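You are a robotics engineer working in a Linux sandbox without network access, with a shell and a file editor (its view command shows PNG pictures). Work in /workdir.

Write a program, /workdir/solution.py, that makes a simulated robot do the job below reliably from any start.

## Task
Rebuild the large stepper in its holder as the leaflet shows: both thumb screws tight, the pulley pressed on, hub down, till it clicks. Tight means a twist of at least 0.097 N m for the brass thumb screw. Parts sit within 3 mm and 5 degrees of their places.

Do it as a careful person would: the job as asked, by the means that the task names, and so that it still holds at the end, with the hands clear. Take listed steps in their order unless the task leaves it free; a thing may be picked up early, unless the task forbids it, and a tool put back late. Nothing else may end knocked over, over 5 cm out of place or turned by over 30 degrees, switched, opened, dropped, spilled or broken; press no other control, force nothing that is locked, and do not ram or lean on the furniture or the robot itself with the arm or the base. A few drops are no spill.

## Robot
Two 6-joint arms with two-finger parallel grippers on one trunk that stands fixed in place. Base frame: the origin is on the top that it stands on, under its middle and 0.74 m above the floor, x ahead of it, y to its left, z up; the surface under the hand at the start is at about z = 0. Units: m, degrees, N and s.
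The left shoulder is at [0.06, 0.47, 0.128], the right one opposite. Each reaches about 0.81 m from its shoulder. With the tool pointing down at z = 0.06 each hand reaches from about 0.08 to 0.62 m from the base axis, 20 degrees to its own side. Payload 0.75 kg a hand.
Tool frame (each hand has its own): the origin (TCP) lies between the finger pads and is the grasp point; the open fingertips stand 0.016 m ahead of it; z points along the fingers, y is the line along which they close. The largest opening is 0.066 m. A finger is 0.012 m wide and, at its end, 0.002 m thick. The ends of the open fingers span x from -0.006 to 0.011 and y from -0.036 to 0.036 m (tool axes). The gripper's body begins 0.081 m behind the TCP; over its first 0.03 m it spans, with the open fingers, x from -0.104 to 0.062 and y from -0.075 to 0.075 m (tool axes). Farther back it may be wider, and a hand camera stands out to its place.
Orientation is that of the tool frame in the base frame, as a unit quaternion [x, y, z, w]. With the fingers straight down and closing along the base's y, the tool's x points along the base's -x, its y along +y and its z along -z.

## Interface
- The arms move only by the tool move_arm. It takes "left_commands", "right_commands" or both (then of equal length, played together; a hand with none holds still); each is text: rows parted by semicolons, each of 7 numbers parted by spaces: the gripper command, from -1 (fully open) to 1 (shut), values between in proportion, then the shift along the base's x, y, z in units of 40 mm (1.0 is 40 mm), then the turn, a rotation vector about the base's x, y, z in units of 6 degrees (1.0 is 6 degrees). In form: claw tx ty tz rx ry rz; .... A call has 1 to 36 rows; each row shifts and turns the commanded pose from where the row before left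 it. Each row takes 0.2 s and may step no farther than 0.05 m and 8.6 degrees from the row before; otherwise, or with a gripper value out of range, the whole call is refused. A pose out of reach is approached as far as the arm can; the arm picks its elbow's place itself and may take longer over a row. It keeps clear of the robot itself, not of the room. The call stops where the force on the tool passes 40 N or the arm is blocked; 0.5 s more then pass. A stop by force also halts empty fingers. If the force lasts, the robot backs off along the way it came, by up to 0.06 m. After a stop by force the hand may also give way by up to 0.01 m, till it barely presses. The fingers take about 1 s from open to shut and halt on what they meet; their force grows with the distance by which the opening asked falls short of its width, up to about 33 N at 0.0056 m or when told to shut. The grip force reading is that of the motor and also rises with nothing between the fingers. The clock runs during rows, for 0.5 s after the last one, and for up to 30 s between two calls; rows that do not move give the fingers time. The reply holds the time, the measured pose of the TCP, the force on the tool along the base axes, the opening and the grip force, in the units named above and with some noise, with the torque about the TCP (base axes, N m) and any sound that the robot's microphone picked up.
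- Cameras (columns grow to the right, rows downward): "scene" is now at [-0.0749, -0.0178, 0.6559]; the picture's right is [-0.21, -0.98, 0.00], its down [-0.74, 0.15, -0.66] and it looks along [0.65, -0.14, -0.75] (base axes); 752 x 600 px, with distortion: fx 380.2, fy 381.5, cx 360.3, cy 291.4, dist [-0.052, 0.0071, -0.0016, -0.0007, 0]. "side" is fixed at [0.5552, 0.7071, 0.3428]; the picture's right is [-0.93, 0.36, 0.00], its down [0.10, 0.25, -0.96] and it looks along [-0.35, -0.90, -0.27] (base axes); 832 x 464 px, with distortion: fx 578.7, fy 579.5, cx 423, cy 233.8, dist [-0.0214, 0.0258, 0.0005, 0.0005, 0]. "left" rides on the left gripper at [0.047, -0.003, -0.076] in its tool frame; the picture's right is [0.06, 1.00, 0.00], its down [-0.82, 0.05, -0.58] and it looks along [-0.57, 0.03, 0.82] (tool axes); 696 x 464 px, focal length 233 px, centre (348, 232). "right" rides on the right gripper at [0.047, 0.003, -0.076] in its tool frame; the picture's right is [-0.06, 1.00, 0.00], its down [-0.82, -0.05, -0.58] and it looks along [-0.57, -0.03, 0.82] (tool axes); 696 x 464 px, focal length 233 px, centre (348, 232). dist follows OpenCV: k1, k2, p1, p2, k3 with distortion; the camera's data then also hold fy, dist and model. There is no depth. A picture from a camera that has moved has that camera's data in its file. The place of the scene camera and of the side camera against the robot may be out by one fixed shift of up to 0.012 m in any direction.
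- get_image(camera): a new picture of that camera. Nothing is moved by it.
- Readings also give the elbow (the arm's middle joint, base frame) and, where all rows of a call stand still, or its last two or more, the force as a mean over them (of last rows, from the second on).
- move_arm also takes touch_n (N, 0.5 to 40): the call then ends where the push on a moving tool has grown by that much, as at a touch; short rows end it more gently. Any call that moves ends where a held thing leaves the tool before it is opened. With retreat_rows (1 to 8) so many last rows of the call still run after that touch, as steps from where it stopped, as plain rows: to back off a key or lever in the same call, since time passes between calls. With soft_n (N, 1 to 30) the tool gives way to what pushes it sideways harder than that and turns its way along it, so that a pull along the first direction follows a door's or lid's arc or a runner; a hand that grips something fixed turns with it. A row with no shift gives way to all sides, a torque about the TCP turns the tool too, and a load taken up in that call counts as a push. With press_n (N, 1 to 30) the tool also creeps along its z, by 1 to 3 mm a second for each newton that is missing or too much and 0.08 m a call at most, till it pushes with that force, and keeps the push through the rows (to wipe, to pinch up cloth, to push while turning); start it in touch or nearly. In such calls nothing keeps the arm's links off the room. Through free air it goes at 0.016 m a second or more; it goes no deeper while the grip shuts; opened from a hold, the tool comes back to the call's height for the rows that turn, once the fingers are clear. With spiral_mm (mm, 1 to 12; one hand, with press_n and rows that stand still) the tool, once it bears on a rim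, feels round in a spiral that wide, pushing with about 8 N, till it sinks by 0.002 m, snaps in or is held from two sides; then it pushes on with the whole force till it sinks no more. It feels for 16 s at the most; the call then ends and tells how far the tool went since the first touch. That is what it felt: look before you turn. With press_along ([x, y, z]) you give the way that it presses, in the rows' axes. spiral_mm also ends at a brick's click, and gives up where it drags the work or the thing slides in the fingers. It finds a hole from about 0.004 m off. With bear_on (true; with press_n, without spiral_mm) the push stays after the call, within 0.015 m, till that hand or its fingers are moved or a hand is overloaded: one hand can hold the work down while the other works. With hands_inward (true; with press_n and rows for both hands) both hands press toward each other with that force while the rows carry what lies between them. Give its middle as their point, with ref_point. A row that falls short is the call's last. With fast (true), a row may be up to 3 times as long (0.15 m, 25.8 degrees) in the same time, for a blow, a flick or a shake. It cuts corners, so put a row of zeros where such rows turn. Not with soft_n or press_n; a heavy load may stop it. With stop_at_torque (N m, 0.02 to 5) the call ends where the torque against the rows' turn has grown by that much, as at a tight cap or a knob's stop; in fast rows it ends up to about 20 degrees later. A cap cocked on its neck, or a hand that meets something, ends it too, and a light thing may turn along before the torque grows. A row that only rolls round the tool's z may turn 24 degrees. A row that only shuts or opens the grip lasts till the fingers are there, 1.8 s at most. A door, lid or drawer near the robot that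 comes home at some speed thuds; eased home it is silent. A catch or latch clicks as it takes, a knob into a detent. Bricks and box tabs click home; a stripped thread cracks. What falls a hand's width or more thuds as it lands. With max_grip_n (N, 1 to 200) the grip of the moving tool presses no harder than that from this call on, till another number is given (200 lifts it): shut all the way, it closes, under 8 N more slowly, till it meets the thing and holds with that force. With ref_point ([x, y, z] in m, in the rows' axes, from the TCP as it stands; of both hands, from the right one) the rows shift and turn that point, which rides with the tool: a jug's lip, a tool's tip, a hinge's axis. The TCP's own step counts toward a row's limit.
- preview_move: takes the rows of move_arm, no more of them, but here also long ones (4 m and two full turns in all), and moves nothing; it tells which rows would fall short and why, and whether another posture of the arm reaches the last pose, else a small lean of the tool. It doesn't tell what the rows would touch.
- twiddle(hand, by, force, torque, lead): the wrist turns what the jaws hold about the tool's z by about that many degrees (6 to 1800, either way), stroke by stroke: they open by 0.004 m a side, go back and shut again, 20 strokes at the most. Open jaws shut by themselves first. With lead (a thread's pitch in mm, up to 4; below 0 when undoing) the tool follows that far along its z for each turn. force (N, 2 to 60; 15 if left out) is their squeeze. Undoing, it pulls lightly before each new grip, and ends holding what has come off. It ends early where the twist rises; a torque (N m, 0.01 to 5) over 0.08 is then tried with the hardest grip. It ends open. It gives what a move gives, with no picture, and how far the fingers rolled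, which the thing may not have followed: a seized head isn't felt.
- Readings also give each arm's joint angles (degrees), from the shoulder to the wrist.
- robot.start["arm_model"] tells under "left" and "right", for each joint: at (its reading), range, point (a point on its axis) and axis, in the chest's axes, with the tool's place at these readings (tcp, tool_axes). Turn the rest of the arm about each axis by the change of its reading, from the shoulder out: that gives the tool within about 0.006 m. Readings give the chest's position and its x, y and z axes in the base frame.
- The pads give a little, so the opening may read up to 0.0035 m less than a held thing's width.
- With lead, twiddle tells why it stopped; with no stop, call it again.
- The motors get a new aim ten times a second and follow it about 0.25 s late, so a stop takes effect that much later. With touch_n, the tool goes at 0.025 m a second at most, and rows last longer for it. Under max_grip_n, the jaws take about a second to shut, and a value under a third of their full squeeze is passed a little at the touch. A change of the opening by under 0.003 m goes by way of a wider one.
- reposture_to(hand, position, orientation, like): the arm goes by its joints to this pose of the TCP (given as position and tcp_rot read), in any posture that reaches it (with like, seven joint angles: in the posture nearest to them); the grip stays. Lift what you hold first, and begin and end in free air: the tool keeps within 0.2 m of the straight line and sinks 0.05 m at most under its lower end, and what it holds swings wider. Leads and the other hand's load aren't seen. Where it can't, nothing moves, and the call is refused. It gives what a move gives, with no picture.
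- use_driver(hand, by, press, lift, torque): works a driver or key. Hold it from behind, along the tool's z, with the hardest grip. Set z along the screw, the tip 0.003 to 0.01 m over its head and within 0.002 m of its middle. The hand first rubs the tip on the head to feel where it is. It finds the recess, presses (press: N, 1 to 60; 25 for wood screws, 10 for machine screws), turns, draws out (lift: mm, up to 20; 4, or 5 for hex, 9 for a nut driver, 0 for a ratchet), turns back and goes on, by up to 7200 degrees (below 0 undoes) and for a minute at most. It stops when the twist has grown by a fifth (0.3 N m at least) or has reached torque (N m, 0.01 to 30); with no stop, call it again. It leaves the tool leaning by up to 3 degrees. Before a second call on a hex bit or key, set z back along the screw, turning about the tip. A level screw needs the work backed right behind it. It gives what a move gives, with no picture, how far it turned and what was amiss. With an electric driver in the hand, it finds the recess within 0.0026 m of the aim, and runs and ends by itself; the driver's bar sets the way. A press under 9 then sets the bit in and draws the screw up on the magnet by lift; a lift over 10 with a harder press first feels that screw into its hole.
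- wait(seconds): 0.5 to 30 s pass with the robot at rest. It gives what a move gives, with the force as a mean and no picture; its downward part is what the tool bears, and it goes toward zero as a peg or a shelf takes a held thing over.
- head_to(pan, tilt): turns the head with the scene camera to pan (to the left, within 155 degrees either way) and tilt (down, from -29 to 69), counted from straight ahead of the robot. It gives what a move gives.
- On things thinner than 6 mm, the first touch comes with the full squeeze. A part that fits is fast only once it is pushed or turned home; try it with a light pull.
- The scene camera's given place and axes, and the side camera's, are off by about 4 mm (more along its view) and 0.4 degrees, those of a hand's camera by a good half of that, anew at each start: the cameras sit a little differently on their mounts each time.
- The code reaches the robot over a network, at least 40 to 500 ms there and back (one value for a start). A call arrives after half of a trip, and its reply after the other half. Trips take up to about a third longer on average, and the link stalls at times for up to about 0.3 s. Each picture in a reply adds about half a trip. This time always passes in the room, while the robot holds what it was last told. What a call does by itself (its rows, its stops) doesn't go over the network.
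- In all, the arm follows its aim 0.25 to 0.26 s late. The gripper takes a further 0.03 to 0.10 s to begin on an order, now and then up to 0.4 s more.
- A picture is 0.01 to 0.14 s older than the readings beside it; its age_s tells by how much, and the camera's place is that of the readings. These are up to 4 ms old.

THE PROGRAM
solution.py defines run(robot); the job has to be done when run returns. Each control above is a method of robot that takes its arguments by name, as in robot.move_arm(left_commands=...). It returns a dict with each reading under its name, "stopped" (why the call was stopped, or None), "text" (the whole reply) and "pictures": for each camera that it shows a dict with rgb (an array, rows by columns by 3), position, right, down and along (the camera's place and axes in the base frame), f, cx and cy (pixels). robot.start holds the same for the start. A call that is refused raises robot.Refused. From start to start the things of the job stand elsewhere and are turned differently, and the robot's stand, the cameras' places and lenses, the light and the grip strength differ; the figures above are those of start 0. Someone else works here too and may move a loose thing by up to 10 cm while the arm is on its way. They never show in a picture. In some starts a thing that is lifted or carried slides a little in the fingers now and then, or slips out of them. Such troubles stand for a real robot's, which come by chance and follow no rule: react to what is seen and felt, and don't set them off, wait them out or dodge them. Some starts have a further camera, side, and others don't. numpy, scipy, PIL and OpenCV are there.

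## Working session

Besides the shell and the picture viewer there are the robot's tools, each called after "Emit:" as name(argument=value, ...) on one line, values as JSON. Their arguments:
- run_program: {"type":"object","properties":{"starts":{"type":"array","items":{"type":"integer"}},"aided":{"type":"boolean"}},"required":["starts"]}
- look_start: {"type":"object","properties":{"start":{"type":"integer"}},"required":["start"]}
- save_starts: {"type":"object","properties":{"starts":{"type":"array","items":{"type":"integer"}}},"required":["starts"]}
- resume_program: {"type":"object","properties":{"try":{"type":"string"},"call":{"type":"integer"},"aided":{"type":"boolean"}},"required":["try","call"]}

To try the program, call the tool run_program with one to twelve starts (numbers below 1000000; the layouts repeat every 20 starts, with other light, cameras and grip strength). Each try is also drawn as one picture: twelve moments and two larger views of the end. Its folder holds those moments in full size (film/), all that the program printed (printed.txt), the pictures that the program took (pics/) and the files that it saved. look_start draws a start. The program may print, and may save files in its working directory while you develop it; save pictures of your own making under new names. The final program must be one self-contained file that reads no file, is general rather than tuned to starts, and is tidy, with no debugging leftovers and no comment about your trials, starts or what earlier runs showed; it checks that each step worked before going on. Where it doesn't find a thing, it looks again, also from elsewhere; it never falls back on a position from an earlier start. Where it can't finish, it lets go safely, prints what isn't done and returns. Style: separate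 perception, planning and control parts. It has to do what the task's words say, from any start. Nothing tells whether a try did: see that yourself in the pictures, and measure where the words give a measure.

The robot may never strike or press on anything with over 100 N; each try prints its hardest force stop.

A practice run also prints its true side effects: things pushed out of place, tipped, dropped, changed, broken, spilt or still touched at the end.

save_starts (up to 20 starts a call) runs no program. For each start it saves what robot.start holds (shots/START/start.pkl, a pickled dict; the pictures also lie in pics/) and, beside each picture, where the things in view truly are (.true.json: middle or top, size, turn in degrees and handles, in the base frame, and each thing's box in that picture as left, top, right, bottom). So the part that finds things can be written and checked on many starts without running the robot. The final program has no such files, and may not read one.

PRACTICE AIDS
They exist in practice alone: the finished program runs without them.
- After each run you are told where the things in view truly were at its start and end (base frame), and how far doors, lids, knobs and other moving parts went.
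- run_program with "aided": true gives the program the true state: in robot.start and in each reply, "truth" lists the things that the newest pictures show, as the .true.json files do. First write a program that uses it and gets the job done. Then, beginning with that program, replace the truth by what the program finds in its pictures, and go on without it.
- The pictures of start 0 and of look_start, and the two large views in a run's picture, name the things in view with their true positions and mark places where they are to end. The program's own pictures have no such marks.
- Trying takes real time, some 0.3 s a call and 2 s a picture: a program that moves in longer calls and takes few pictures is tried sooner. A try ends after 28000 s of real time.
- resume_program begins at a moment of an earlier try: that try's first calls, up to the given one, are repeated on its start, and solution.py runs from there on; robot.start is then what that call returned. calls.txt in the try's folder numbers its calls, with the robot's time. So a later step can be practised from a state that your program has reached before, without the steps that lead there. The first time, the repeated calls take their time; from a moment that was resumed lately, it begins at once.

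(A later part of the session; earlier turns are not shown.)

```bash
cd /workdir && cat src/d_edges.py src/e_belief.py src/f_eyes.py
```

```text
# =============================================================================
# Perception, part 1: fitting a shape's edges to a picture
# =============================================================================
class View:
    """A picture as a pinhole camera would take it. `place` is the camera's pose as given."""

    def __init__(self, picture):
        rgb = np.asarray(picture["rgb"])
        self.focal = float(picture["f"])
        self.centre = np.array([picture["cx"], picture["cy"]], float) - 0.5
        if picture.get("dist") is not None:
            rgb = self._undistorted(rgb, picture)
        axes = np.array([picture["right"], picture["down"], picture["along"]]).T
        self.place = pose(picture["position"], Rotation.from_matrix(axes).as_matrix())
        self.rgb = rgb.astype(np.float32)
        grey = self.rgb.mean(axis=2)
        red, green, blue = np.moveaxis(self.rgb, 2, 0)
        colour = [cv2.GaussianBlur(c, (0, 0), 0.9) for c in ((red - blue) * 0.9, (green - (red + blue) / 2) * 0.9)]
        self.tones = np.dstack([cv2.GaussianBlur(grey, (0, 0), 0.6), *colour])
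        grain = np.median(np.abs(cv2.Sobel(self.tones[..., 0], cv2.CV_32F, 1, 0) / 8))
        self.faint = 1.2 + 2.0 * grain      # the slope of an edge that counts for half
        self.size = np.array(grey.shape[::-1])

    def _undistorted(self, rgb, picture):
        given = np.array([[self.focal, 0, self.centre[0]], [0, picture.get("fy", self.focal), self.centre[1]], [0, 0, 1]])
        wanted = given.copy()
        wanted[1, 1] = self.focal
        maps = cv2.initUndistortRectifyMap(given, np.array(picture["dist"], float), None, wanted,
                                           rgb.shape[1::-1], cv2.CV_32FC1)
        return cv2.remap(rgb, *maps, cv2.INTER_CUBIC, borderMode=cv2.BORDER_REPLICATE)

    def project(self, points):
        """Pixels of points given in the camera's frame."""
        points = np.asarray(points)
        return points[..., :2] / np.maximum(points[..., 2:], 1e-3) * self.focal + self.centre

    def ray(self, pixel):
        return unit(np.r_[(np.asarray(pixel) - self.centre) / self.focal, 1])

    def holds(self, pixels, border=3):
        return ((pixels > border) & (pixels < self.size - 1 - border)).all(axis=-1)

    def sample(self, image, pixels):
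        pixels = pixels.astype(np.float32)
        return cv2.remap(image, pixels[..., 0], pixels[..., 1], cv2.INTER_LINEAR, borderMode=cv2.BORDER_REPLICATE)


@dataclass
class Trace:
    """The visible edges of a shape, drawn into a picture."""
    edges: Edges
    pixels: np.ndarray
    normals: np.ndarray     # across the edge, in the picture
    motion: np.ndarray      # pixels moved per twist of the shape, N x 2 x 6
    weights: np.ndarray
    dark: np.ndarray        # true where the picture must get brighter along the normal
    index: np.ndarray


def trace(view, shape, T, screens=()):
    """Draws a shape with pose T in the camera's frame; screens are (shape, pose, margin) that may hide it."""
    eye = inverse(T)[:3, 3]
    edges = shape.edges(eye)
    points = carry(T, edges.points)
    keep = (edges.weights > 0) & (points[:, 2] > 0.02) & view.holds(view.project(points))
    keep[keep] = ~shape.hides(edges.points[keep], eye, -0.25 * MM)
    for screen, place, margin in screens:
        back = inverse(place)
        keep[keep] = ~screen.hides(carry(back, points[keep]), back[:3, 3], margin)
    edges, points = edges[keep], points[keep]
    lens = np.zeros((len(points), 2, 3))
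    lens[:, 0, 0] = lens[:, 1, 1] = 1
    lens[:, :, 2] = -points[:, :2] / points[:, 2:]
    lens = lens * (view.focal / points[:, 2, None, None]) @ T[:3, :3]
    along = np.einsum("nij,nj->ni", lens, edges.tangents)
    stretch = np.linalg.norm(along, axis=1) + 1e-9
    normals = np.c_[along[:, 1], -along[:, 0]] / stretch[:, None]
    side = (np.einsum("nij,nj->ni", lens, edges.outward) * normals).sum(axis=1)
    normals[side < 0] *= -1
    motion = np.concatenate([lens, np.cross(edges.points[:, None], lens)], axis=2)
    pixels = view.project(points)
    weights = edges.weights * np.clip(2.5 * stretch * points[:, 2] / view.focal, 0, 1)
    return Trace(edges, pixels, normals, motion, weights * distinctness(pixels, normals, edges.curve),
                 side != 0, np.flatnonzero(keep))


def distinctness(pixels, normals, curve):
    """Lowers the weight of points that crowd each other or lie next to another, parallel edge."""
    result = np.ones(len(pixels))
    if len(pixels) < 2:
        return result
    i, j = cKDTree(pixels).query_pairs(6.0, output_type="ndarray").T
    gap = pixels[j] - pixels[i]
    rival = ((curve[i] != curve[j]) & (np.abs((normals[i] * normals[j]).sum(axis=1)) > 0.9)
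             & (np.abs((gap * normals[i]).sum(axis=1)) < 2.2))
    result[np.r_[i[rival], j[rival]]] = 0.25
    crowd = np.clip(1 - np.linalg.norm(gap, axis=1) / 3, 0, 1) * (curve[i] == curve[j])
    return result / (1 + np.bincount(np.r_[i, j], np.r_[crowd, crowd], len(pixels)))


def edge_candidates(view, drawn, reach, count=4):
    """The strongest steps of tone across each edge point: their offsets (px) and how sure each is."""
    offsets = np.arange(-reach - 1.0, reach + 1.01, 0.5)
    across = drawn.pixels[:, None] + offsets[None, :, None] * drawn.normals[:, None]
    sideways = drawn.normals[:, None, ::-1] * [1, -1]
    profile = sum(view.sample(view.tones, across + s * sideways) for s in (-1.0, 0.0, 1.0)) / 3
    slope = profile[:, 2:] - profile[:, :-2]
    strength = np.linalg.norm(slope, axis=2)
    strength[drawn.dark] = np.maximum(slope[drawn.dark, :, 0], 0)
    before, here, after = strength[:, :-2], strength[:, 1:-1], strength[:, 2:]
    peak = (here > before) & (here >= after)
    found = offsets[2:-2] + 0.25 * (after - before) / np.maximum(2 * here - before - after, 1e-6) * peak
    sure = peak * here ** 2 / (here ** 2 + view.faint ** 2)
    sure *= np.sqrt(here / np.maximum(here.max(axis=1, keepdims=True), 1e-6))
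    best = np.argsort(-sure, axis=1)[:, :count]
    return np.take_along_axis(found, best, 1), np.take_along_axis(sure, best, 1)


@dataclass
class Fit:
    """A shape's pose in the camera's frame, and how well the picture bears it out."""
    T: np.ndarray
    covariance: np.ndarray      # of a twist in the shape's frame, the prior included
    information: np.ndarray     # the picture's part alone
    support: float              # the share of the visible edges that the picture shows
    visible: float              # the weight of the visible edges
    surprise: float             # distance from the prior, in standard deviations
    pull: np.ndarray = field(default=None, repr=False)      # information times the picture's own offset from T


EDGE_NOISE = 0.8    # px; more than the scatter, since neighbouring points err alike


def fit_edges(view, shape, prior, covariance, start=None, screens=(), reaches=(8, 4, 2.5)):
    """Refines a pose, from start, against the picture and a Gaussian prior."""
    T = prior if start is None else start
    stiffness = np.linalg.inv(covariance)
    information, pull, support, visible = np.zeros((6, 6)), np.zeros(6), 0.0, 0.0
    for reach in reaches:
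        drawn = trace(view, shape, T, screens)
        if len(drawn.pixels) < 6:
            support = visible = 0.0
            break
        found, sure = edge_candidates(view, drawn, reach)
        J = np.einsum("ni,nij->nj", drawn.normals, drawn.motion)
        towards_prior = to_twist(inverse(T) @ prior)
        step = np.zeros(6)
        for width in np.geomspace(reach / 2, reach / 5, 7):
            closeness = sure * np.exp(-0.5 * ((found - (J @ step)[:, None]) / width) ** 2)
            share = closeness / (closeness.sum(axis=1, keepdims=True) + 0.25)
            weights = drawn.weights[:, None] * share / max(EDGE_NOISE, width) ** 2
            information = J.T @ (J * weights.sum(axis=1)[:, None])
            pull = J.T @ (weights * found).sum(axis=1)
            step = np.linalg.solve(information + stiffness, pull + stiffness @ towards_prior)
        T = T @ from_twist(step)
        pull = pull - information @ step
        miss = found - (J @ step)[:, None]
        visible = drawn.weights.sum()
        support = drawn.weights @ (np.sqrt(sure) * np.exp(-0.5 * (miss / 0.7) ** 2)).max(axis=1) / visible
    offset = to_twist(inverse(prior) @ T)
    return Fit(T, np.linalg.inv(information + stiffness), information, support, visible,
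               np.sqrt(offset @ stiffness @ offset), pull)


def slope_maps(view):
    """How sure an edge is at each pixel, for eight directions of its normal: any edge, and dark to bright."""
    if not hasattr(view, "slopes"):
        gx, gy = (cv2.Sobel(view.tones, cv2.CV_32F, *order) / 8 for order in ((1, 0), (0, 1)))
        xx, xy, yy = ((a * b).sum(axis=2) for a, b in ((gx, gx), (gx, gy), (gy, gy)))
        scale = xx + yy + np.float32(2 * view.faint) ** 2
        plain, rising = [], []
        for a in np.arange(8) * np.pi / 8:
            c, s = np.float32(np.cos(a)), np.float32(np.sin(a))
            power = c * c * xx + 2 * c * s * xy + s * s * yy
            plain.append(cv2.GaussianBlur((2 * power - xx - yy) / scale, (0, 0), 0.8))
            rising.append(cv2.GaussianBlur((c * gx[..., 0] + s * gy[..., 0]) / np.sqrt(scale), (0, 0), 0.8))
        view.slopes = np.stack(plain + rising)
    return view.slopes


def search_shifts(view, shape, T, reach, screens=(), step_px=2.0):
    """Slides a shape across the line of sight by up to reach (m). Gives the best score and pose."""
    drawn = trace(view, shape, T, screens)
    if drawn.weights.sum() < 6:
        return 0.0, T
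    chosen = np.flatnonzero(drawn.weights > 0.1)
    chosen = chosen[::len(chosen) // 160 + 1]
    sight = unit(T[:3, :3].T @ T[:3, 3])
    first = unit(np.cross(sight, Y if abs(sight[1]) < 0.9 else X))
    basis = np.array([first, np.cross(sight, first)])
    step = step_px * T[2, 3] / view.focal
    ticks = np.arange(-int(reach / step), int(reach / step) + 1) * step
    grid = np.stack(np.meshgrid(ticks, ticks), axis=-1).reshape(-1, 2)
    shifts = grid[np.linalg.norm(grid, axis=1) <= reach + 1e-9] @ basis
    spots = drawn.pixels[chosen, :, None] + drawn.motion[chosen, :, :3] @ shifts.T
    u, v = (np.clip(spots[:, k] + 0.5, 0, view.size[k] - 1).astype(np.int32) for k in (0, 1))
    direction = np.round(np.arctan2(*drawn.normals[chosen].T[::-1]) / (np.pi / 8)).astype(int) % 16
    dark = drawn.dark[chosen]
    values = slope_maps(view)[(direction % 8 + 8 * dark)[:, None], v, u]
    weights = drawn.weights[chosen]
    scores = (weights * np.where(dark & (direction >= 8), -1, 1)) @ values / weights.sum()
    best = int(np.argmax(scores))
    return float(scores[best]), T @ pose(shifts[best])


# =============================================================================
# Perception, part 2: one Kalman filter for the arms' errors, the cameras and the things
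# =============================================================================
@dataclass
class Estimate:
    """A pose, and its twist for each error of the filter's state."""
    T: np.ndarray
    J: np.ndarray

    def __matmul__(self, other):
        if isinstance(other, Estimate):
            return Estimate(self.T @ other.T, adjoint(inverse(other.T)) @ self.J + other.J)
        return Estimate(self.T @ other, adjoint(inverse(other)) @ self.J)

    def inverse(self):
        return Estimate(inverse(self.T), -adjoint(self.T) @ self.J)


class Belief:
    """Named states, each a pose or six joint offsets, with their joint covariance."""
    SIZE = 6 * 20

    def __init__(self):
        self.values, self.slots = {}, {}
        self.P = np.zeros((self.SIZE, self.SIZE))

    def put(self, key, value, noise):
        """Sets a state. Given an Estimate, its error stays tied to the others."""
        slot = self.slots.setdefault(key, slice(6 * len(self.slots), 6 * len(self.slots) + 6))
        tied = isinstance(value, Estimate)
        change = np.eye(self.SIZE)
        change[slot] = value.J if tied else 0
        self.P = change @ self.P @ change.T
        self.P[slot, slot] += noise
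        self.values[key] = value.T if tied else value

    def get(self, key):
        return Estimate(self.values[key], np.eye(self.SIZE)[self.slots[key]])

    def exact(self, T):
        return Estimate(T, np.zeros((6, self.SIZE)))

    def loosen(self, key, noise):
        self.P[self.slots[key], self.slots[key]] += noise

    def covariance(self, estimate):
        return estimate.J @ self.P @ estimate.J.T

    def update(self, estimate, T, information, floor=np.zeros((6, 6)), pull=np.zeros(6)):
        """Takes in that the estimate was measured as T; floor is an error that the measurement can't get under."""
        soften = np.linalg.inv(np.eye(6) + information @ floor)
        pull = soften @ (information @ to_twist(inverse(estimate.T) @ T) + pull)
        information = soften @ information
        gain = self.P @ estimate.J.T @ np.linalg.inv(np.eye(6) + information @ self.covariance(estimate))
        step = gain @ pull
        self.P = self.P - gain @ information @ estimate.J @ self.P
        self.P = (self.P + self.P.T) / 2
        for key, slot in self.slots.items():
            value = self.values[key]
            self.values[key] = value + step[slot] if value.ndim == 1 else value @ from_twist(step[slot])


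class Thing:
    """A part and where it is believed to be: on the table (no parent), in a hand or on another part."""

    def __init__(self, belief, kind):
        self.belief, self.kind = belief, kind
        self.shape, self.parent = kind.shape, None
        self.found = False          # there is a belief about where it is
        self.identified = False     # a hand's camera has seen it closely, and which way round it stands
        self.guises = []            # till then, other shapes and poses (in its frame) that would look alike from afar
        self.tries = 0              # at its seat, since it was last taken up

    @property
    def T(self):
        return self.estimate().T

    @property
    def held(self):
        return isinstance(self.parent, Hand)

    @property
    def seated(self):
        return isinstance(self.parent, Thing)

    @property
    def middle(self):
        return self.kind.middle(self.T)

    def estimate(self):
        own = self.belief.get(self)
        return own if self.parent is None else self.parent.estimate() @ own

    def set_loose(self, T, noise):
        self.parent, self.found, self.identified, self.guises = None, True, False, []
        self.belief.put(self, T, noise)

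    def lose(self):
        self.attach(None, 0.0)
        self.found = self.identified = False

    def attach(self, parent, noise):
        """From now on it moves with the parent."""
        estimate = self.estimate()
        self.belief.put(self, estimate if parent is None else parent.estimate().inverse() @ estimate, noise)
        self.parent, self.tries = parent, 0

    def freedom(self, shift_mm, turn_deg):
        """The covariance of a move of that size, in the ways that the thing can move where it is."""
        if self.held:
            tips = adjoint(inverse(self.T) @ self.parent.T @ pose(Z * FINGERTIP * MM))
            return tips @ spread(shift_mm * np.array([1, 0.3, 1]), turn_deg * np.array([0.4, 1, 0.4])) @ tips.T
        if self.seated:
            return spread(shift_mm * self.kind.play * np.array([0.3, 0.3, 0]), (0, 0, turn_deg))
        if self.kind is HOLDER:
            return spread((shift_mm, shift_mm, 0), (0, 0, turn_deg))
        return spread(shift_mm, turn_deg)

    def slides(self):
        """Moves, in its own frame, that a held thing may have made: down, and round the line between the fingertips."""
        T, tips = self.T, self.parent.T @ pose(Z * FINGERTIP * MM)
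        return [inverse(T) @ pose(-Z * drop * MM) @ tips @ turn(Y * swung * DEG) @ inverse(tips) @ T
                for drop in (0, 4, 8, 13, 18, 24) for swung in (0, -9, 9)]

    def loosen(self, shift_mm, turn_deg):
        """Allows that it has moved."""
        self.belief.loosen(self, self.freedom(shift_mm, turn_deg))

    def relabel(self, T):
        """Moves its frame, as when it turns out to stand another way round."""
        self.belief.put(self, self.belief.get(self) @ T, 0.0)


class Hand:
    """Where a hand and its camera truly are, for the joint angles that are read."""
    DRIFT = spread(0.9, 0.35)       # what the offsets don't explain
    DRIFT_SPAN = 30 * DEG           # the joints' travel over which that error is forgotten

    def __init__(self, belief, name, start):
        self.belief, self.name = belief, name
        self.linkage = Linkage(start["arm_model"][name], np.array(start["chest position"]))
        self.angles = self.linkage.solve(read_pose(start, name))
        self.opening = start[name + "_opening"]
        self.given_mount = inverse(read_pose(start, name)) @ View(start["pictures"][name]).place
        belief.put((name, "offsets"), np.zeros(6), np.diag(np.array([1.5, 1.0, 1.0, 3.0, 1.5, 3.0]) * DEG) ** 2)
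        belief.put((name, "base"), np.eye(4), spread(3, 0.2))
        belief.put((name, "tip"), np.eye(4), spread(1, 0.3))
        belief.put((name, "drift"), np.eye(4), self.DRIFT)
        belief.put((name, "mount"), self.given_mount, spread(2, 0.2))

    def state(self, what):
        return self.belief.get((self.name, what))

    @property
    def T(self):
        return self.estimate().T

    def estimate(self):
        offsets = self.state("offsets")
        angles = self.angles + offsets.T
        links = Estimate(self.linkage.forward(angles), self.linkage.jacobian(angles) @ offsets.J)
        return self.state("base") @ links @ self.state("tip") @ self.state("drift")

    def camera(self):
        return self.estimate() @ self.state("mount")

    def angles_for(self, T):
        """The joint angles that will be read when the tool truly is at T."""
        base, tip, drift, offsets = (self.belief.values[self.name, what] for what in ("base", "tip", "drift", "offsets"))
        return self.linkage.solve(inverse(base) @ T @ inverse(tip @ drift)) - offsets

    def pose_for(self, angles):
        base, tip, drift, offsets = (self.belief.values[self.name, what] for what in ("base", "tip", "drift", "offsets"))
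        return base @ self.linkage.forward(angles + offsets) @ tip @ drift

    def note_reading(self, T):
        angles = self.linkage.solve(T)
        kept = np.exp(-np.linalg.norm(angles - self.angles) / self.DRIFT_SPAN)
        drift = self.state("drift")
        self.belief.put((self.name, "drift"), Estimate(blend(np.eye(4), drift.T, kept), drift.J * kept),
                        self.DRIFT * (1 - kept ** 2) + spread(0.1, 0.04))
        self.angles = angles


def read_pose(reply, name):
    return pose(reply[name + "_position"], Rotation.from_quat(reply[name + "_tcp_rot"]).as_matrix())


# =============================================================================
# Perception, part 3: following the things with the hands' cameras
# =============================================================================
FIT_FLOOR = spread(0.15, 0.15)      # no fit is trusted more than this


def merit(fit):
    return fit.support * min(1.0, fit.visible / 20) - 0.004 * fit.surprise ** 2


def locate(view, shape, prior, covariance, screens, moves=(np.eye(4),), round_=False):
    """The best fit of a shape anywhere that the prior allows; moves are leans or slides to search from."""
    corners = np.vstack(shape.skin)
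    size = np.linalg.norm(corners, axis=1).max()
    across = np.eye(3) - np.outer(*[unit(prior[:3, :3].T @ prior[:3, 3])] * 2)
    reach = 3 * np.sqrt(np.linalg.eigvalsh(across @ covariance[:3, :3] @ across)[-1])
    spin = 0.0 if round_ else 2.5 * np.sqrt(covariance[5, 5])
    pixel = np.linalg.norm(prior[:3, 3]) / view.focal
    if reach + spin * size < 4 * pixel and len(moves) == 1:
        return fit_edges(view, shape, prior, covariance, screens=screens, reaches=(5, 3, 2.5))
    step = 5 * pixel / size
    yaws = np.arange(-int(spin / step), int(spin / step) + 1) * step
    found = [search_shifts(view, shape, prior @ move @ turn(Z * yaw), reach, screens) for yaw in yaws for move in moves]
    starts = [prior] + [T for _, T in sorted(found, key=lambda entry: -entry[0])[:2 + len(moves) // 4]]
    return max((fit_edges(view, shape, prior, covariance, start, screens) for start in starts), key=merit)


def guises(thing):
    """How a thing seen from afar may truly rest: its shape, its pose in the believed frame and a handicap."""
    kind = thing.kind
    if kind.symmetry:
        return [(thing.shape, turn(Z * quarter * np.pi / 2), 0.0) for quarter in range(4 // kind.symmetry)]
    found = [(thing.shape, np.eye(4), 0.0)] + [(shape, label, 0.0) for shape, label in thing.guises]
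    if kind is PULLEY:
        over = pose(Z * kind.height * MM) @ turn(Y * np.pi)
        found += [(shape, label @ over, 0.04 * is_upright(thing.T @ label)) for shape, label, _ in found]
        found = [guise for k, guise in enumerate(found)
                 if all(angle_between(guise[1][:3, 2], other[1][:3, 2]) > 30 * DEG for other in found[:k])]
    return found


def wobbles(kind, T, leaning):
    """Moves, in its own frame, to search for a resting thing from. It may lean on the edge of something."""
    if kind.symmetry and leaning:
        return [turn(12 * DEG * np.array([np.cos(a), np.sin(a), 0])) for a in np.arange(8) * np.pi / 4]
    if abs(T[2, 2]) > 0.7:
        return [np.eye(4)]
    across = unit(np.cross(Z, T[:3, 2]))
    return [turned_about(T, kind.middle(T), (Z * yaw + across * pitch) * DEG)
            for yaw in (0, -7, 7, -14, 14) for pitch in ((-14, -7, 7, 14) if leaning else (0,))]


class Eyes:
    """Takes pictures with the hands' cameras and brings the belief up to date."""
    CONVINCING = 0.55       # the merit of a fit that is believed anywhere
    PASSABLE = 0.45         # and of one that is believed where the thing was expected

    def __init__(self, robot, belief, things):
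        self.robot, self.belief, self.things = robot, belief, things

    def picture(self, hand):
        view = View(self.robot.get_image(camera=hand.name)["pictures"][hand.name])
        hand.note_reading(view.place @ inverse(hand.given_mount))
        return view

    def calibrate_mount(self, view, hand):
        """Finds how the camera sits on the hand from where the fingers show."""
        seen = hand.state("mount").inverse()
        fit = fit_edges(view, fingers_shape(hand.opening), seen.T, self.belief.covariance(seen), reaches=(14, 8, 4, 2.5))
        if fit.support > 0.75:
            self.belief.update(seen, fit.T, fit.information, spread(0.1, 0.05), fit.pull)
        return fit.support > 0.75

    def screens(self, hand, thing):
        """What may hide a thing: the fingers and the things next to it."""
        to_camera = inverse(hand.camera().T)
        near = [other for other in self.things if other is not thing and other.found
                and (other.parent is hand or np.linalg.norm(other.T[:3, 3] - thing.T[:3, 3]) < 0.12)]
        return [(fingers_shape(hand.opening), to_camera @ hand.T, 0.8 * MM)] + [
            (other.shape, to_camera @ other.T, 0.0 if other.parent or other.kind is HOLDER else 1 * MM)
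            for other in near]

    def fit(self, view, hand, thing, doubt=0.0, guise=None, **options):
        shape, label = guise or (thing.shape, np.eye(4))
        seen = hand.camera().inverse() @ thing.estimate() @ label
        return locate(view, shape, seen.T, self.belief.covariance(seen) + FIT_FLOOR + doubt,
                      self.screens(hand, thing), round_=not thing.kind.symmetry, **options)

    def accept(self, hand, thing, fit):
        if merit(fit) < (self.PASSABLE if fit.visible > 40 else self.CONVINCING):
            return False
        self.belief.update(hand.camera().inverse() @ thing.estimate(), fit.T, fit.information, FIT_FLOOR, fit.pull)
        return True

    def measure(self, view, hand, thing):
        """Finds a thing where it should be, unless it shows clearly better a little way off."""
        fit, moved = self.fit(view, hand, thing), None
        if thing.held:
            searches = ((1.5, 2), 0.95, 0.035, [np.eye(4)]), ((5, 7), 0.7, 0.1, thing.slides())
        else:
            searches = ((4, 5), 0.7, 0.1, [np.eye(4)]),
        for doubt, content, gain, moves in searches:
            if merit(fit) < content and fit.visible > 25:
                wider = self.fit(view, hand, thing, thing.freedom(*doubt), moves=moves)
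                if merit(wider) > max(merit(fit) + gain, self.CONVINCING) and wider.visible > 25:
                    fit, moved = wider, doubt
        if moved:
            thing.loosen(*np.array(moved) * max(1.0, fit.surprise / 2))
        return self.accept(hand, thing, fit)

    def look(self, hand, things):
        """One picture. Gives those of the things that it shows."""
        view = self.picture(hand)
        return [thing for thing in things if self.measure(view, hand, thing)]

    def identify(self, hand, thing, margin):
        """The first close look: which way round does the thing rest, and does it lean?"""
        view, kind = self.picture(hand), thing.kind
        options = guises(thing)
        doubts = [0.0] + [0.0 if kind.symmetry else kind.resting_doubt(thing.T @ label, 4, 8) for _, label, _ in options[1:]]
        for leaning in False, True:
            fits = [self.fit(view, hand, thing, doubt, (shape, label), moves=wobbles(kind, thing.T @ label, leaning))
                    for (shape, label, _), doubt in zip(options, doubts)]
            merits = np.array([merit(fit) - handicap for fit, (_, _, handicap) in zip(fits, options)])
            if merits.max() > 0.7:
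                break
        best = int(np.argmax(merits))
        if merit(fits[best]) < self.CONVINCING or (merits > merits[best] - margin).sum() > 1:
            return False
        thing.shape, label, _ = options[best]
        thing.relabel(label)
        self.belief.loosen(thing, doubts[best])
        thing.identified = self.accept(hand, thing, fits[best])
        return True

    def assume_level(self, thing):
        """If a thing seems to stand level, on the table or on a board, it does."""
        T = thing.T
        sigma = np.sqrt(np.diag(self.belief.covariance(thing.estimate())))
        if tilt_of(T) < 2 * DEG + 2 * sigma[3:5].max() < 7 * DEG:
            level = standing(*T[:3, 3], yaw_of(T))
            self.belief.update(thing.estimate(), level, np.diag([0, 0, 0, 1, 1, 0]) / (0.25 * DEG) ** 2)
```

```bash
cd /workdir && cat src/f_survey.py src/g_planning.py
```

```text
# =============================================================================
# Perception, part 4: finding the things anywhere on the table
# =============================================================================
# Against the table top's colour: brightness, red over blue, green over both; then how far each varies.
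PAINTS = {"table": ((-0.05, 0.0, 0.0), (0.35, 0.045, 0.02)), "wood": ((0.05, 0.46, 0.02), (0.35, 0.12, 0.025)),
          "paper": ((0.32, 0.23, -0.02), (0.12, 0.04, 0.02)), "silver": ((0.1, 0.15, -0.045), (0.3, 0.045, 0.02)),
          "steel": ((-0.5, 0.13, -0.045), (0.3, 0.06, 0.025)), "black": ((-1.2, 0.15, -0.04), (0.3, 0.2, 0.06)),
          "copper": ((-0.85, 0.6, -0.05), (0.35, 0.2, 0.05)), "orange": ((-0.2, 1.1, -0.03), (0.35, 0.25, 0.05)),
          "brass": ((-0.3, 1.05, 0.19), (0.5, 0.3, 0.07)), "blue": ((-0.7, -0.75, -0.06), (0.5, 0.25, 0.06))}
RUDDY, BRIGHT, DULL = ("copper", "orange"), ("silver", "paper", "steel"), ("steel", "black", "silver")


def patch(radii, heights):
    return np.array([(*point, z) for z in heights for radius in radii for point in circle(radius, count=12)[0]]) * MM


def frame_patch():
    points = rectangle(65.4, 65.4, count=8)[0]
    return np.c_[points, np.full(len(points), 15.5)][(points[:, 1] > -32) | (np.abs(points[:, 0]) > 13)] * MM


# Points of each kind, the paints that show there and their usual share. A kind is spotted by its first entry.
COATS = {HOLDER: [(frame_patch(), RUDDY, 0.8), (patch([3], [14]) - Y * 32.7 * MM, DULL, 0.8)],
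         STATOR: [(patch([19, 22], [37]), RUDDY, 0.35), (patch([11, 24], [20, 38]), RUDDY + ("black",), 0.8)],
         REAR_CAP: [(patch([12, 24], [15]), BRIGHT, 0.9)],
         FRONT_CAP: [(patch([12, 24], [17]), BRIGHT, 0.9)],
         ROTOR: [(patch([5, 11], [17, 29, 41]), DULL, 0.9)],
         SCREW: [(patch([2, 4], [70, 76]), ("brass",), 0.7)],
         PULLEY: [(patch([3, 7], [6, 14]), ("blue",), 0.8)]}


@dataclass
class Leaflet:
    """The leaflet leans back from its foot. T lies in the middle of the foot, with x pointing back."""
    T: np.ndarray
    width: float
    LEAN = 36 * DEG

    def clearance(self, points):
        behind, aside, height = np.moveaxis(carry(inverse(self.T), points), -1, 0)
        return np.maximum(height * np.sin(self.LEAN) - behind * np.cos(self.LEAN), np.abs(aside) - self.width / 2 - 0.02)


class Chart:
    """The paints in a picture, which can be looked up at any place over the table."""
    CELL = 3 * MM
    GRID = np.stack(np.meshgrid(np.arange(0.06, 0.68, CELL), np.arange(-0.46, 0.46, CELL), 0.0, indexing="ij"), axis=-1)[:, :, 0]

    def __init__(self, view, camera):
        self.view, self.to_camera = view, inverse(camera)
        red, green, blue = np.moveaxis(np.log(cv2.GaussianBlur(view.rgb, (0, 0), 0.7) + 8), 2, 0)
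        tones = np.dstack([(red + green + blue) / 3, red - blue, green - (red + blue) / 2])
        pixels = self.pixels(self.GRID[:140:2, 20:-20:2])
        top = view.sample(tones, pixels)[view.holds(pixels)]
        top = top[top[:, 0] > np.percentile(top[:, 0], 90) - 0.6]
        tones -= np.median(top[top[:, 1] < np.percentile(top[:, 1], 15) + 0.07], axis=0)
        odds = {name: (1 + (((tones - np.float32(mean)) / np.float32(deviation)) ** 2).sum(axis=2) / 6) ** -4.5
                for name, (mean, deviation) in PAINTS.items()}
        total = sum(odds.values()) + 1e-6
        self.paints = {name: value / total for name, value in odds.items()}

    def pixels(self, points):
        return self.view.project(carry(self.to_camera, points))

    def share(self, paints, points):
        """How much of these paints shows at a grid of points."""
        pixels = self.pixels(points)
        return sum(self.view.sample(self.paints[name], pixels) for name in paints) * self.view.holds(pixels, 0)

    def coat(self, kind, T):
        """How well the paints fit a kind at that pose, from 0 to 1."""
        return np.prod([min(1.0, self.share(paints, carry(T, points)[None]).mean() / usual) ** 0.5
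                        for points, paints, usual in COATS[kind]])

    def explain(self, shape, T, paints):
        """Fades a thing's paints where it stands, so that they aren't taken for something else."""
        covered = np.zeros(self.view.size[::-1], np.uint8)
        for corners in shape.skin:
            outline = np.round(np.clip(self.pixels(carry(T, corners)), -4000, 4000)).astype(np.int32)
            cv2.fillConvexPoly(covered, cv2.convexHull(outline), 1)
        for name in set(paints):
            self.paints[name][cv2.dilate(covered, np.ones((3, 3))) > 0] *= 0.3

    def spots(self, kind, height, allowed, count=5):
        """Where, at that height, the kind's paint shows most."""
        grid, size = self.GRID + Z * height, 2 * int(kind.girth * 0.45 * MM / self.CELL) + 1
        shown = self.share(COATS[kind][0][1], grid)
        score = cv2.blur(shown, (size, size)) - 0.75 * cv2.blur(shown, (2 * size + 3, 2 * size + 3))
        peaks = (score >= cv2.dilate(score, np.ones((size + 4, size + 4)))) & (score > 0.05) & allowed
        return grid[peaks][np.argsort(-score[peaks])][:count]

    def leaflet(self):
        """The longest straight line with paper behind it and none before it."""
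        best = (-np.inf,)
        for yaw in np.arange(-20, 20.1, 1.5) * DEG:
            T = standing(0.37, 0, 0, yaw) @ pose(-X * 0.37)
            paper = self.share(("paper", "silver"), carry(T, self.GRID + X * 0.1))
            step = cv2.filter2D(paper, -1, np.r_[-np.ones(5), 0, np.ones(5)][:, None] / 5)
            row = int(np.argmax(step.sum(axis=1)))
            if step[row].sum() > best[0]:
                best = step[row].sum(), T, row, paper[row:row + 20].max(axis=0, initial=0) * (step[row] > 0.3)
        length, T, row, shown = best
        ends = self.GRID[row, np.flatnonzero(cv2.medianBlur(np.float32(shown[None]), 5)[0] > 0.4)]
        if length * self.CELL < 0.12 or len(ends) < 2:
            return None
        return Leaflet(T @ pose(ends[[0, -1]].mean(axis=0) + X * 0.1), max(0.42, np.linalg.norm(ends[-1] - ends[0])))

    def free_places(self, allowed):
        """Places on the bare table or a bare board, each with the room round it."""
        places = []
        for paint, height in ("table", 0.0), ("wood", BOARD_HEIGHT):
            grid = self.GRID + Z * height
            bare = (cv2.blur(self.share((paint,), grid), (3, 3)) > 0.5) & allowed
            room = cv2.distanceTransform(np.pad(bare, 1).astype(np.uint8), cv2.DIST_L2, 5)[1:-1, 1:-1] * self.CELL
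            places += [entry for entry in zip(grid[::12, ::12].reshape(-1, 3), room[::12, ::12].ravel()) if entry[1] > 0.025]
        return places

    def clutter(self, height=0.09):
        """The upper corners of whatever large stands beside the work."""
        covered = (self.share(("table", "wood"), self.GRID) < 0.3) & (np.abs(self.GRID[..., 1]) > 0.385)
        outlines = cv2.findContours(covered.astype(np.uint8), cv2.RETR_EXTERNAL, cv2.CHAIN_APPROX_SIMPLE)[0]
        return [self.GRID[outline[:, 0, 1], outline[:, 0, 0]] + Z * height for outline in outlines
                if cv2.contourArea(outline) * self.CELL ** 2 > 15e-4]


@dataclass
class Sighting:
    kind: Kind
    shape: Shape
    T: np.ndarray
    support: float          # by the picture's edges
    score: float = 0.0      # with its paints and earlier disappointments weighed in

    @property
    def middle(self):
        return self.kind.middle(self.T)

    def near(self, point, distance):
        return np.linalg.norm((self.middle - point)[:2]) < distance


def sightings(chart, kind, allowed, screens):
    """Every place in a picture where a kind might stand or lie."""
    view, camera, found = chart.view, inverse(chart.to_camera), []
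    reach = min(16.0, 0.35 * kind.girth) * MM
    for tipped in (0.0,) if kind.symmetry else (0.0, np.pi / 2):
        shape = SLEEVED_SCREW if kind is SCREW and not tipped else kind.shape
        yaws = np.arange(0, 360, 12) if tipped else np.arange(0, 360 // kind.symmetry, 8) if kind.symmetry else np.zeros(1)
        height = carry(kind.on_table((0, 0), 0, tipped), COATS[kind][0][0])[:, 2].mean()
        for spot in chart.spots(kind, height, allowed):
            priors = [kind.on_table(spot, yaw * DEG, tipped) for yaw in yaws]
            tried = [(*search_shifts(view, shape, chart.to_camera @ prior, reach, screens, 1.0 + 0.5 * bool(kind.symmetry)), prior)
                     for prior in priors]
            tried.sort(key=lambda entry: -entry[0] - 0.5 * chart.coat(kind, camera @ entry[1]))
            for _, start, prior in tried[:6 if tipped else 3]:
                fit = fit_edges(view, shape, chart.to_camera @ prior, kind.resting_doubt(prior, 12, 8), start, screens, (3, 2.5))
                usual = 0.85 if tipped else 1.0
                found.append(Sighting(kind, shape, camera @ fit.T, usual * (fit.support - 0.004 * fit.surprise ** 2)))
    return found


class Survey:
    """Finds roughly where the loose things are, in pictures of the whole table."""
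    SURE, LIKELY = 0.62, 0.35       # the scores that replace a belief, and that start one
    ORDER = (HOLDER, STATOR, REAR_CAP, FRONT_CAP, PULLEY, SCREW, ROTOR)

    def __init__(self, robot, belief, things):
        self.robot, self.belief, self.things = robot, belief, things
        self.leaflet, self.places, self.clutter, self.refuted = None, [], [], []
        self.pan = None
        belief.put("head", np.eye(4), spread(7, 0.4))     # the scene camera's error

    def allowed(self):
        """The cells of a chart that the arms can work at."""
        x, y, _ = np.moveaxis(Chart.GRID, -1, 0)
        return ((x > 0.08) & (x < 0.62) & (np.abs(y) < 0.43) & (np.hypot(x - 0.06, np.abs(y) - 0.47) > 0.15)
                & (self.leaflet.clearance(Chart.GRID) > 0))

    def from_head(self, pan):
        """One picture of the scene camera. It has to show the leaflet, which bounds the work."""
        if pan != self.pan:
            self.robot.head_to(pan=pan, tilt=58)
            self.belief.loosen("head", spread(1.5, 0.1))
            self.pan = pan
        view = View(self.robot.get_image(camera="scene")["pictures"]["scene"])
        camera = self.belief.exact(view.place) @ self.belief.get("head")
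        chart = Chart(view, camera.T)
        self.leaflet = self.leaflet or chart.leaflet()
        if self.leaflet:
            self.places, self.clutter = chart.free_places(self.allowed()), chart.clutter()
            self.search(chart, camera, [])

    def from_hand(self, view, hand):
        chart, fingers = Chart(view, hand.camera().T), fingers_shape(hand.opening)
        chart.explain(fingers, hand.T, PAINTS)
        self.search(chart, hand.camera(), [(fingers, chart.to_camera @ hand.T, 0.8 * MM)])

    def refute(self, thing):
        """A close look didn't show the thing where it was believed to be."""
        self.refuted.append((thing.kind, thing.middle))
        thing.lose()

    def search(self, chart, camera, screens):
        """Goes through the kinds, the plainest first. What is found explains its part of the picture."""
        def explain(thing):
            paints = [name for _, names, _ in COATS[thing.kind] for name in names]
            chart.explain(thing.shape, thing.T, paints + list(DULL) * (thing.kind is not PULLEY))
            placed.append(thing)

        def seen(kind):
            if kind not in cache:
                cache[kind] = sightings(chart, kind, self.allowed(), screens)
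            return self.ranked(cache[kind], chart, placed)
        placed, cache = [], {}
        sought = [thing for kind in self.ORDER for thing in self.things
                  if thing.kind is kind and not (thing.identified or thing.parent)]
        for thing in self.things:
            if thing not in sought:
                explain(thing)
        for thing in sought:
            found = seen(thing.kind)
            if thing.kind is REAR_CAP and any(other.kind is FRONT_CAP for other in sought):
                alike = seen(FRONT_CAP)
                found.sort(key=lambda mine: -mine.score - max([other.score for other in alike if not other.near(mine.middle, 0.04)],
                                                              default=0.0))
            if found and found[0].score > (self.SURE if thing.found else self.LIKELY):
                self.take(thing, found, camera)
            if thing.found:
                explain(thing)

    def ranked(self, found, chart, placed):
        """Those of the sightings whose place is still free, the likeliest first."""
        for sighting in found:
            letdowns = sum(kind is sighting.kind and sighting.near(point, 0.015) for kind, point in self.refuted)
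            sighting.score = sighting.support * chart.coat(sighting.kind, sighting.T) * 0.75 ** letdowns
        return sorted((sighting for sighting in found
                       if not any(sighting.near(other.middle, 0.35 * (other.kind.girth + sighting.kind.girth) * MM)
                                  for other in placed if not (other.kind is HOLDER or other.held))),
                      key=lambda sighting: -sighting.score)

    def take(self, thing, found, camera):
        """Believes the first sighting. For a round part, those of its other ways to rest there are kept as guises."""
        kind, best, T = thing.kind, found[0], found[0].T
        lying = tilt_of(T) > 45 * DEG
        prior = kind.on_table(best.middle, np.arctan2(T[1, 2], T[0, 2]) if lying else yaw_of(T), lying * np.pi / 2)
        thing.shape = best.shape
        thing.set_loose(prior, kind.resting_doubt(prior, 60, 30 if kind.symmetry or lying else 0.1))
        sight = unit(T[:3, :3].T @ (best.middle - camera.T[:3, 3]))
        error = spread(1.5, 1.0 if kind is HOLDER else (8, 8, 3) if kind.symmetry else (4, 4, 90))
        error[:3, :3] += np.outer(sight, sight) * (40 * MM) ** 2
        middle = pose(Z * kind.waist * MM)
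        self.belief.update(camera.inverse() @ thing.estimate() @ middle, inverse(camera.T) @ T @ middle, np.linalg.inv(error))
        others = [best]
        for other in found if not kind.symmetry else ():
            distinct = all(angle_between(other.T[:3, 2], known.T[:3, 2]) > 30 * DEG for known in others)
            if distinct and other.near(best.middle, kind.height * MM) and other.score > 0.6 * best.score:
                others.append(other)
        thing.guises = [(other.shape, inverse(T) @ other.T) for other in others[1:4]]


# =============================================================================
# Planning: which hand takes a part and how, and the ways between
# =============================================================================
TRAVEL_HEIGHT = 0.128       # above the upright screws and the finished motor
ARRIVAL = 18                # mm; how far above its first gate a part arrives
PAD_MIDDLE = 3.0            # mm; along the tool's x
STEEPEST = 57 * DEG         # the most that the tool is tilted
TWIST_OPENING = 25 * MM     # clear of a screw's head and of the shaft beside it


def tool_pose(heading, tilt):
    """The fingers point down, or by tilt towards the heading; the camera is then on the under side."""
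    return turn(Z * heading) @ turn(Y * (np.pi - tilt))


def slant(T):
    """How far a tool pose is from pointing down."""
    return np.pi - tilt_of(T)


def raised(T, height):
    return pose(Z * height) @ T


@dataclass(eq=False)
class Grip:
    """A way to hold a part, in the part's frame."""
    T: np.ndarray           # the tool's pose
    touch: np.ndarray       # the point between the fingertips
    width: float

    @property
    def approach_opening(self):
        return min(FULL_OPENING, self.width + 20 * MM)


def release_opening(width):
    return min(FULL_OPENING, width + 9 * MM)


def top_grip(kind, heading, tilt):
    """Takes an upright part with the fingertips as low as they may go."""
    T = tool_pose(heading, tilt)
    low, high = kind.grip
    tip = np.array([PAD_MIDDLE, 0, FINGERTIP])
    sag = carry(T, tip)[2] - carry(T, finger_section(0, 1, 0))[:, 2].min()
    touch = tip - Z * min(3.0, (high - low) / 3)
    return Grip(pose((Z * (low + sag - carry(T, tip)[2]) - carry(T, touch) * [1, 1, 0]) * MM) @ T, Z * low * MM, kind.width * MM)


def waist_grip(kind, heading, tilt):
    """Takes a part round its middle, however it lies."""
    pad = np.array([PAD_MIDDLE, 0, FINGERTIP - np.clip(kind.girth / 5, 3, 6)])
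    return Grip(pose(Z * kind.waist * MM) @ tool_pose(heading, tilt) @ pose(-pad * MM), Z * kind.waist * MM, kind.girth * MM)


def twist_grip(heading, tilt, roll, aside):
    """Takes a thumb screw's head, which then lies aside (mm) of the axis that the wrist rolls about."""
    low = SCREW.grip[0]
    T = pose(Z * (low + 3) * MM) @ tool_pose(heading, tilt) @ turn(Z * roll) @ pose(np.array([-aside, 0, 3 - FINGERTIP]) * MM)
    return Grip(T, Z * low * MM, SCREW.width * MM)


def grips(kind, T):
    """The ways to take a part that rests at T."""
    if is_upright(T):
        headings = (90, 270) if kind is REAR_CAP else range(0, 360, 90 if kind.symmetry else 20)    # never on the plug
        return [top_grip(kind, heading * DEG, tilt * DEG) for heading in headings for tilt in (-15, 0, 10, 20, 30, 38, 45)]
    headings = np.arctan2(T[2, 1], T[2, 0]) + np.arange(0, 360, 180 if tilt_of(T) < 135 * DEG else 30) * DEG
    found = [waist_grip(kind, heading, tilt * DEG) for heading in headings for tilt in range(-180, 180, 5)]
    return [grip for grip in found if slant(T @ grip.T) < STEEPEST]


@functools.lru_cache(maxsize=32)
def gripper_points(opening):
    """Points all over the fingers, and over the gripper's body up to the wrist, in the tool's frame."""
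    fingers = np.vstack([finger_section(opening, side, back) for side in (1, -1) for back in (0, 6, 14, 24, 36, 50, 64)])
    across = np.linspace(-75, 75, 11)
    front = [(x, y, -81) for x in np.linspace(-104, 62, 12) for y in across]
    sides = [(x, y, z) for x in (-104, 62) for y in across for z in (-96, -111)]
    wrist = [(*point, z) for point in circle(45, count=8)[0] for z in (-150, -200)]
    return fingers * MM, np.array(front + sides + wrist) * MM


class Obstacles:
    """The table's things as outlines with heights, and the leaflet as a slope."""

    def __init__(self, bodies, leaflet):
        """bodies: the corners of each convex body, and how far they may be off."""
        self.leaflet = leaflet
        self.columns = [(ConvexHull(corners[:, :2]).equations, corners[:, 2].max(), doubt) for corners, doubt in bodies]
        self.boxes = np.array([np.r_[corners[:, :2].min(axis=0), corners.max(axis=0)] for corners, _ in bodies])

    def clearance(self, points, matters=0.03):
        """How far the points keep from everything, up to the distance that matters."""
        low, high = points.min(axis=0) - matters, points.max(axis=0) + matters
        near = (self.boxes[:, :2] < high[:2]).all(axis=1) & (self.boxes[:, 2:] > low).all(axis=1)
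        gaps = [np.maximum((points[:, :2] @ sides[:, :2].T + sides[:, 2]).max(axis=1) - doubt, points[:, 2] - top).min()
                for sides, top, doubt in itertools.compress(self.columns, near)]
        return min(gaps + [matters, self.leaflet.clearance(points).min()])


def strain(hand, T):
    """How near a pose brings the arm to its limits: 0 is easy, infinite is out of the question."""
    _, shoulder, elbow, forearm, pitch, roll = hand.angles_for(T) / DEG
    bend = elbow - hand.linkage.crank / DEG
    margins = np.array([(bend - 14) / 36, (shoulder + 24) / 10, (67 - shoulder) / 6, (80 - abs(forearm)) / 35,
                        (pitch - 15) / 20, (121 - pitch) / 8, (166 - abs(roll)) / 20])
    return np.inf if margins.min() < 0 else float((np.clip(1 - margins, 0, 1) ** 2).sum() * 3 + abs(roll) / 1200)


def crowding(obstacles, T, opening):
    """The same for how near the gripper comes to other things, and its body to the boards."""
    fingers, body = (carry(T, group) for group in gripper_points(opening))
    fingers, body = obstacles.clearance(fingers) / MM, min(obstacles.clearance(body), body[:, 2].min() - BOARD_HEIGHT) / MM
    if fingers < 0.5 or body < 5:
        return np.inf
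    return 2 * np.clip(1 - fingers / 8, 0, 1) ** 2 + 3 * np.clip(1 - body / 25, 0, 1) ** 2


def pose_cost(hand, T, rise, obstacles, opening):
    """The cost of coming down to a tool pose from rise above it."""
    cost = strain(hand, T) if slant(T) < STEEPEST else np.inf
    cost = cost if cost == np.inf else max(cost, strain(hand, raised(T, rise)))
    camera_over = T[2, 0] > 0.1
    return cost if cost == np.inf else cost + crowding(obstacles, T, opening) + slant(T) ** 2 + 0.25 * camera_over


def overhang(shape, T, tool):
    """How far a tool pose has to rise for the fingertips to be level with the top of a shape."""
    return carry(T, np.vstack(shape.skin))[:, 2].max() - carry(tool, gripper_points(0.0)[0])[:, 2].min()


@dataclass
class Plan:
    cost: float
    hand: Hand
    grip: Grip


def cheapest(options, cost=lambda option: option.cost):
    return min((option for option in options if cost(option) < np.inf), key=cost, default=None)


class Planner:
    """Finds ways for one part, from where it rests to its seat or to a better place on the table."""
    DETOUR = 8.0        # the cost of handling it once more

    def __init__(self, hands, kind, seat, obstacles, places):
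        self.hands, self.kind, self.seat, self.obstacles, self.places = hands, kind, seat, obstacles, places
        self.settings = {}

    def takings(self, T, options):
        """Every hand and grip that can take it from T, the easiest first."""
        plans = [Plan(pose_cost(hand, T @ grip.T, overhang(self.kind.shape, T, T @ grip.T) + 0.03, self.obstacles,
                                grip.approach_opening), hand, grip) for hand in self.hands for grip in options]
        return sorted((plan for plan in plans if plan.cost < np.inf), key=lambda plan: plan.cost)

    def setting(self, hand, hold, width):
        """The cost of setting it on its seat with the tool at hold in its frame, and its best turn there."""
        kind = self.kind
        options = [(pose_cost(hand, self.seat @ turn(Z * yaw) @ hold, (kind.gates[0] + ARRIVAL) * MM, self.obstacles,
                              release_opening(width)), yaw)
                   for yaw in np.arange(0, 360, 360 // kind.symmetry if kind.symmetry else 15) * DEG]
        return min(options)

    def transfer(self, T):
        """The easiest way to take it from T straight to its seat, or None. Only a screw goes there from lying."""
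        def total(plan):
            key = (plan.hand, *np.round(plan.grip.T[:3] if self.kind.symmetry else plan.grip.T[2:3], 3).ravel())
            if key not in self.settings:
                self.settings[key] = self.setting(plan.hand, plan.grip.T, plan.grip.width)[0]
            return Plan(plan.cost + self.settings[key], plan.hand, plan.grip)
        options = [grip for grip in grips(self.kind, T) if slant(grip.T) < STEEPEST] if is_upright(T) or self.kind is SCREW else []
        return cheapest(map(total, self.takings(T, options)))

    def outlook(self, T):
        """What is left to do once it rests at T."""
        if is_upright(T) or self.kind is SCREW:
            plan = self.transfer(T)
            return plan.cost if plan else np.inf
        plans = self.takings(T, [grip for grip in grips(self.kind, T) if slant(grip.T) < STEEPEST][1::2])
        return plans[0].cost + self.DETOUR if plans else np.inf

    def free_places(self, lying, count):
        """Places with room for it, near the seat but not too near, and apart from each other."""
        radius = ((0.5 * self.kind.height if lying else 0.7 * self.kind.girth) + 14) * MM
        chosen = []
        for point, room in sorted(self.places, key=lambda place: np.linalg.norm(place[0] - self.seat[:3, 3])):
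            if (room > radius and self.obstacles.clearance(point[None], 0.1) > radius
                    and all(np.linalg.norm(point - other) > 0.06 for other in chosen)):
                chosen.append(point)
        return chosen[:count]

    def puttings(self, hand, hold, width, lying):
        """The poses on the table that it can be given with this hold, each with its cost, the easiest first."""
        kind, options = self.kind, []
        heading = np.arctan2(-hold[0, 1], hold[1, 1])
        for tipped in (np.pi / 2, -np.pi / 2) if lying else (0.0,):
            rest = pose(X * np.sin(tipped) * (kind.waist - kind.height / 2) * MM) @ kind.rest(tipped) @ turn(-Z * heading)
            for point in self.free_places(lying, 12) if slant(rest @ hold) < STEEPEST else ():
                goals = [standing(*point, yaw * DEG) @ rest for yaw in range(0, 360, 30)]
                costs = [(pose_cost(hand, goal @ hold, 0.06, self.obstacles, release_opening(width)), goal) for goal in goals]
                options += costs if lying else [min(costs, key=lambda option: option[0])]
        return sorted((option for option in options if option[0] < np.inf), key=lambda option: option[0])

    def putting(self, hand, hold, width, ways=(False, True)):
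        """The best of those poses, upright if that can be done, with the cost of all that follows. Or None."""
        for lying in ways:
            if not (self.kind.symmetry if lying else self.kind is SCREW):
                options = self.puttings(hand, hold, width, lying)[:60 if lying else 5]
                best = cheapest([(cost + self.outlook(goal), goal) for cost, goal in options], lambda option: option[0])
                if best:
                    return best
        return None

    def relay(self, T):
        """The easiest way to take it from T to a place where it rests better, or None."""
        takings = self.takings(T, grips(self.kind, T))
        for lying in False, True:
            able = [plan for plan in takings if (slant(plan.grip.T) < STEEPEST) != lying]
            found = [(plan, self.putting(plan.hand, plan.grip.T, plan.grip.width, [lying])) for plan in able[:2 if lying else 8]]
            best = cheapest(Plan(plan.cost + putting[0], plan.hand, plan.grip) for plan, putting in found if putting)
            if best:
                return best
        return None


def plan_twist(hands, screw, obstacles):
    """The hand that turns a screw, and its heading and tilt in the screw's frame: as upright as the reach allows."""
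    options = []
    for hand, tilt in itertools.product(hands, np.arange(0, 16, 2) * DEG):
        heading = np.arctan2(*(screw.T[:3, 3] - hand.linkage.shoulder)[1::-1]) - yaw_of(screw.T)
        cost = pose_cost(hand, screw.T @ twist_grip(heading, tilt, 0.0, 0.0).T, 0.0, obstacles, TWIST_OPENING)
        options.append((cost + (tilt / (6 * DEG)) ** 2, hand, heading, tilt))
    return cheapest(options, lambda option: option[0])


def plan_viewpoint(hand, point, distance, obstacles, swings=range(-90, 91, 30)):
    """An easy tool pose with the point that far ahead of the fingers, and its cost."""
    bearing = np.arctan2(*(point - hand.linkage.shoulder)[1::-1])
    options = []
    for swung, tilt in itertools.product(np.array(swings) * DEG, np.array([0, 12, 24, 36, 46]) * DEG):
        T = pose(point) @ tool_pose(bearing + swung, tilt) @ pose((-0.02, 0, -distance))
        options.append((pose_cost(hand, T, 0.0, obstacles, FULL_OPENING) + 0.1 * swung ** 2, T))
    return min(options, key=lambda option: option[0])[::-1]


def within_reach(linkage, T):
    """The pose, drawn level towards the shoulder if the arm would be stretched."""
    wrist = T[:3, 3] - T[:3, 2] * linkage.hand - linkage.shoulder
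    farthest = np.sqrt(max((0.98 * (linkage.upper + linkage.fore)) ** 2 - wrist[2] ** 2, 0.01))
    level = wrist * [1, 1, 0]
    return pose(-unit(level) * max(0.0, np.linalg.norm(level) - farthest)) @ T


def plan_route(hand, goal, load):
    """Tool poses from over here to over the goal, above everything. load is points in the tool's frame."""
    start, linkage = hand.T, hand.linkage
    points = np.vstack([*gripper_points(hand.opening), *load])
    first, last = hand.angles, hand.angles_for(goal)
    wrists = [T[:3, 3] - T[:3, 2] * linkage.hand for T in (start, goal)]
    count = int(max(np.abs(last - first).max() / (10 * DEG), np.linalg.norm(wrists[1] - wrists[0]) / 0.04)) + 2
    route = []
    for share in np.linspace(0, 1, count):
        T = hand.pose_for(first + share * (last - first))
        T[:3, 3] = wrists[0] + share * (wrists[1] - wrists[0]) + T[:3, 2] * linkage.hand
        route.append(within_reach(linkage, raised(T, max(0.0, TRAVEL_HEIGHT - carry(T, points)[:, 2].min()))))
    return route
```

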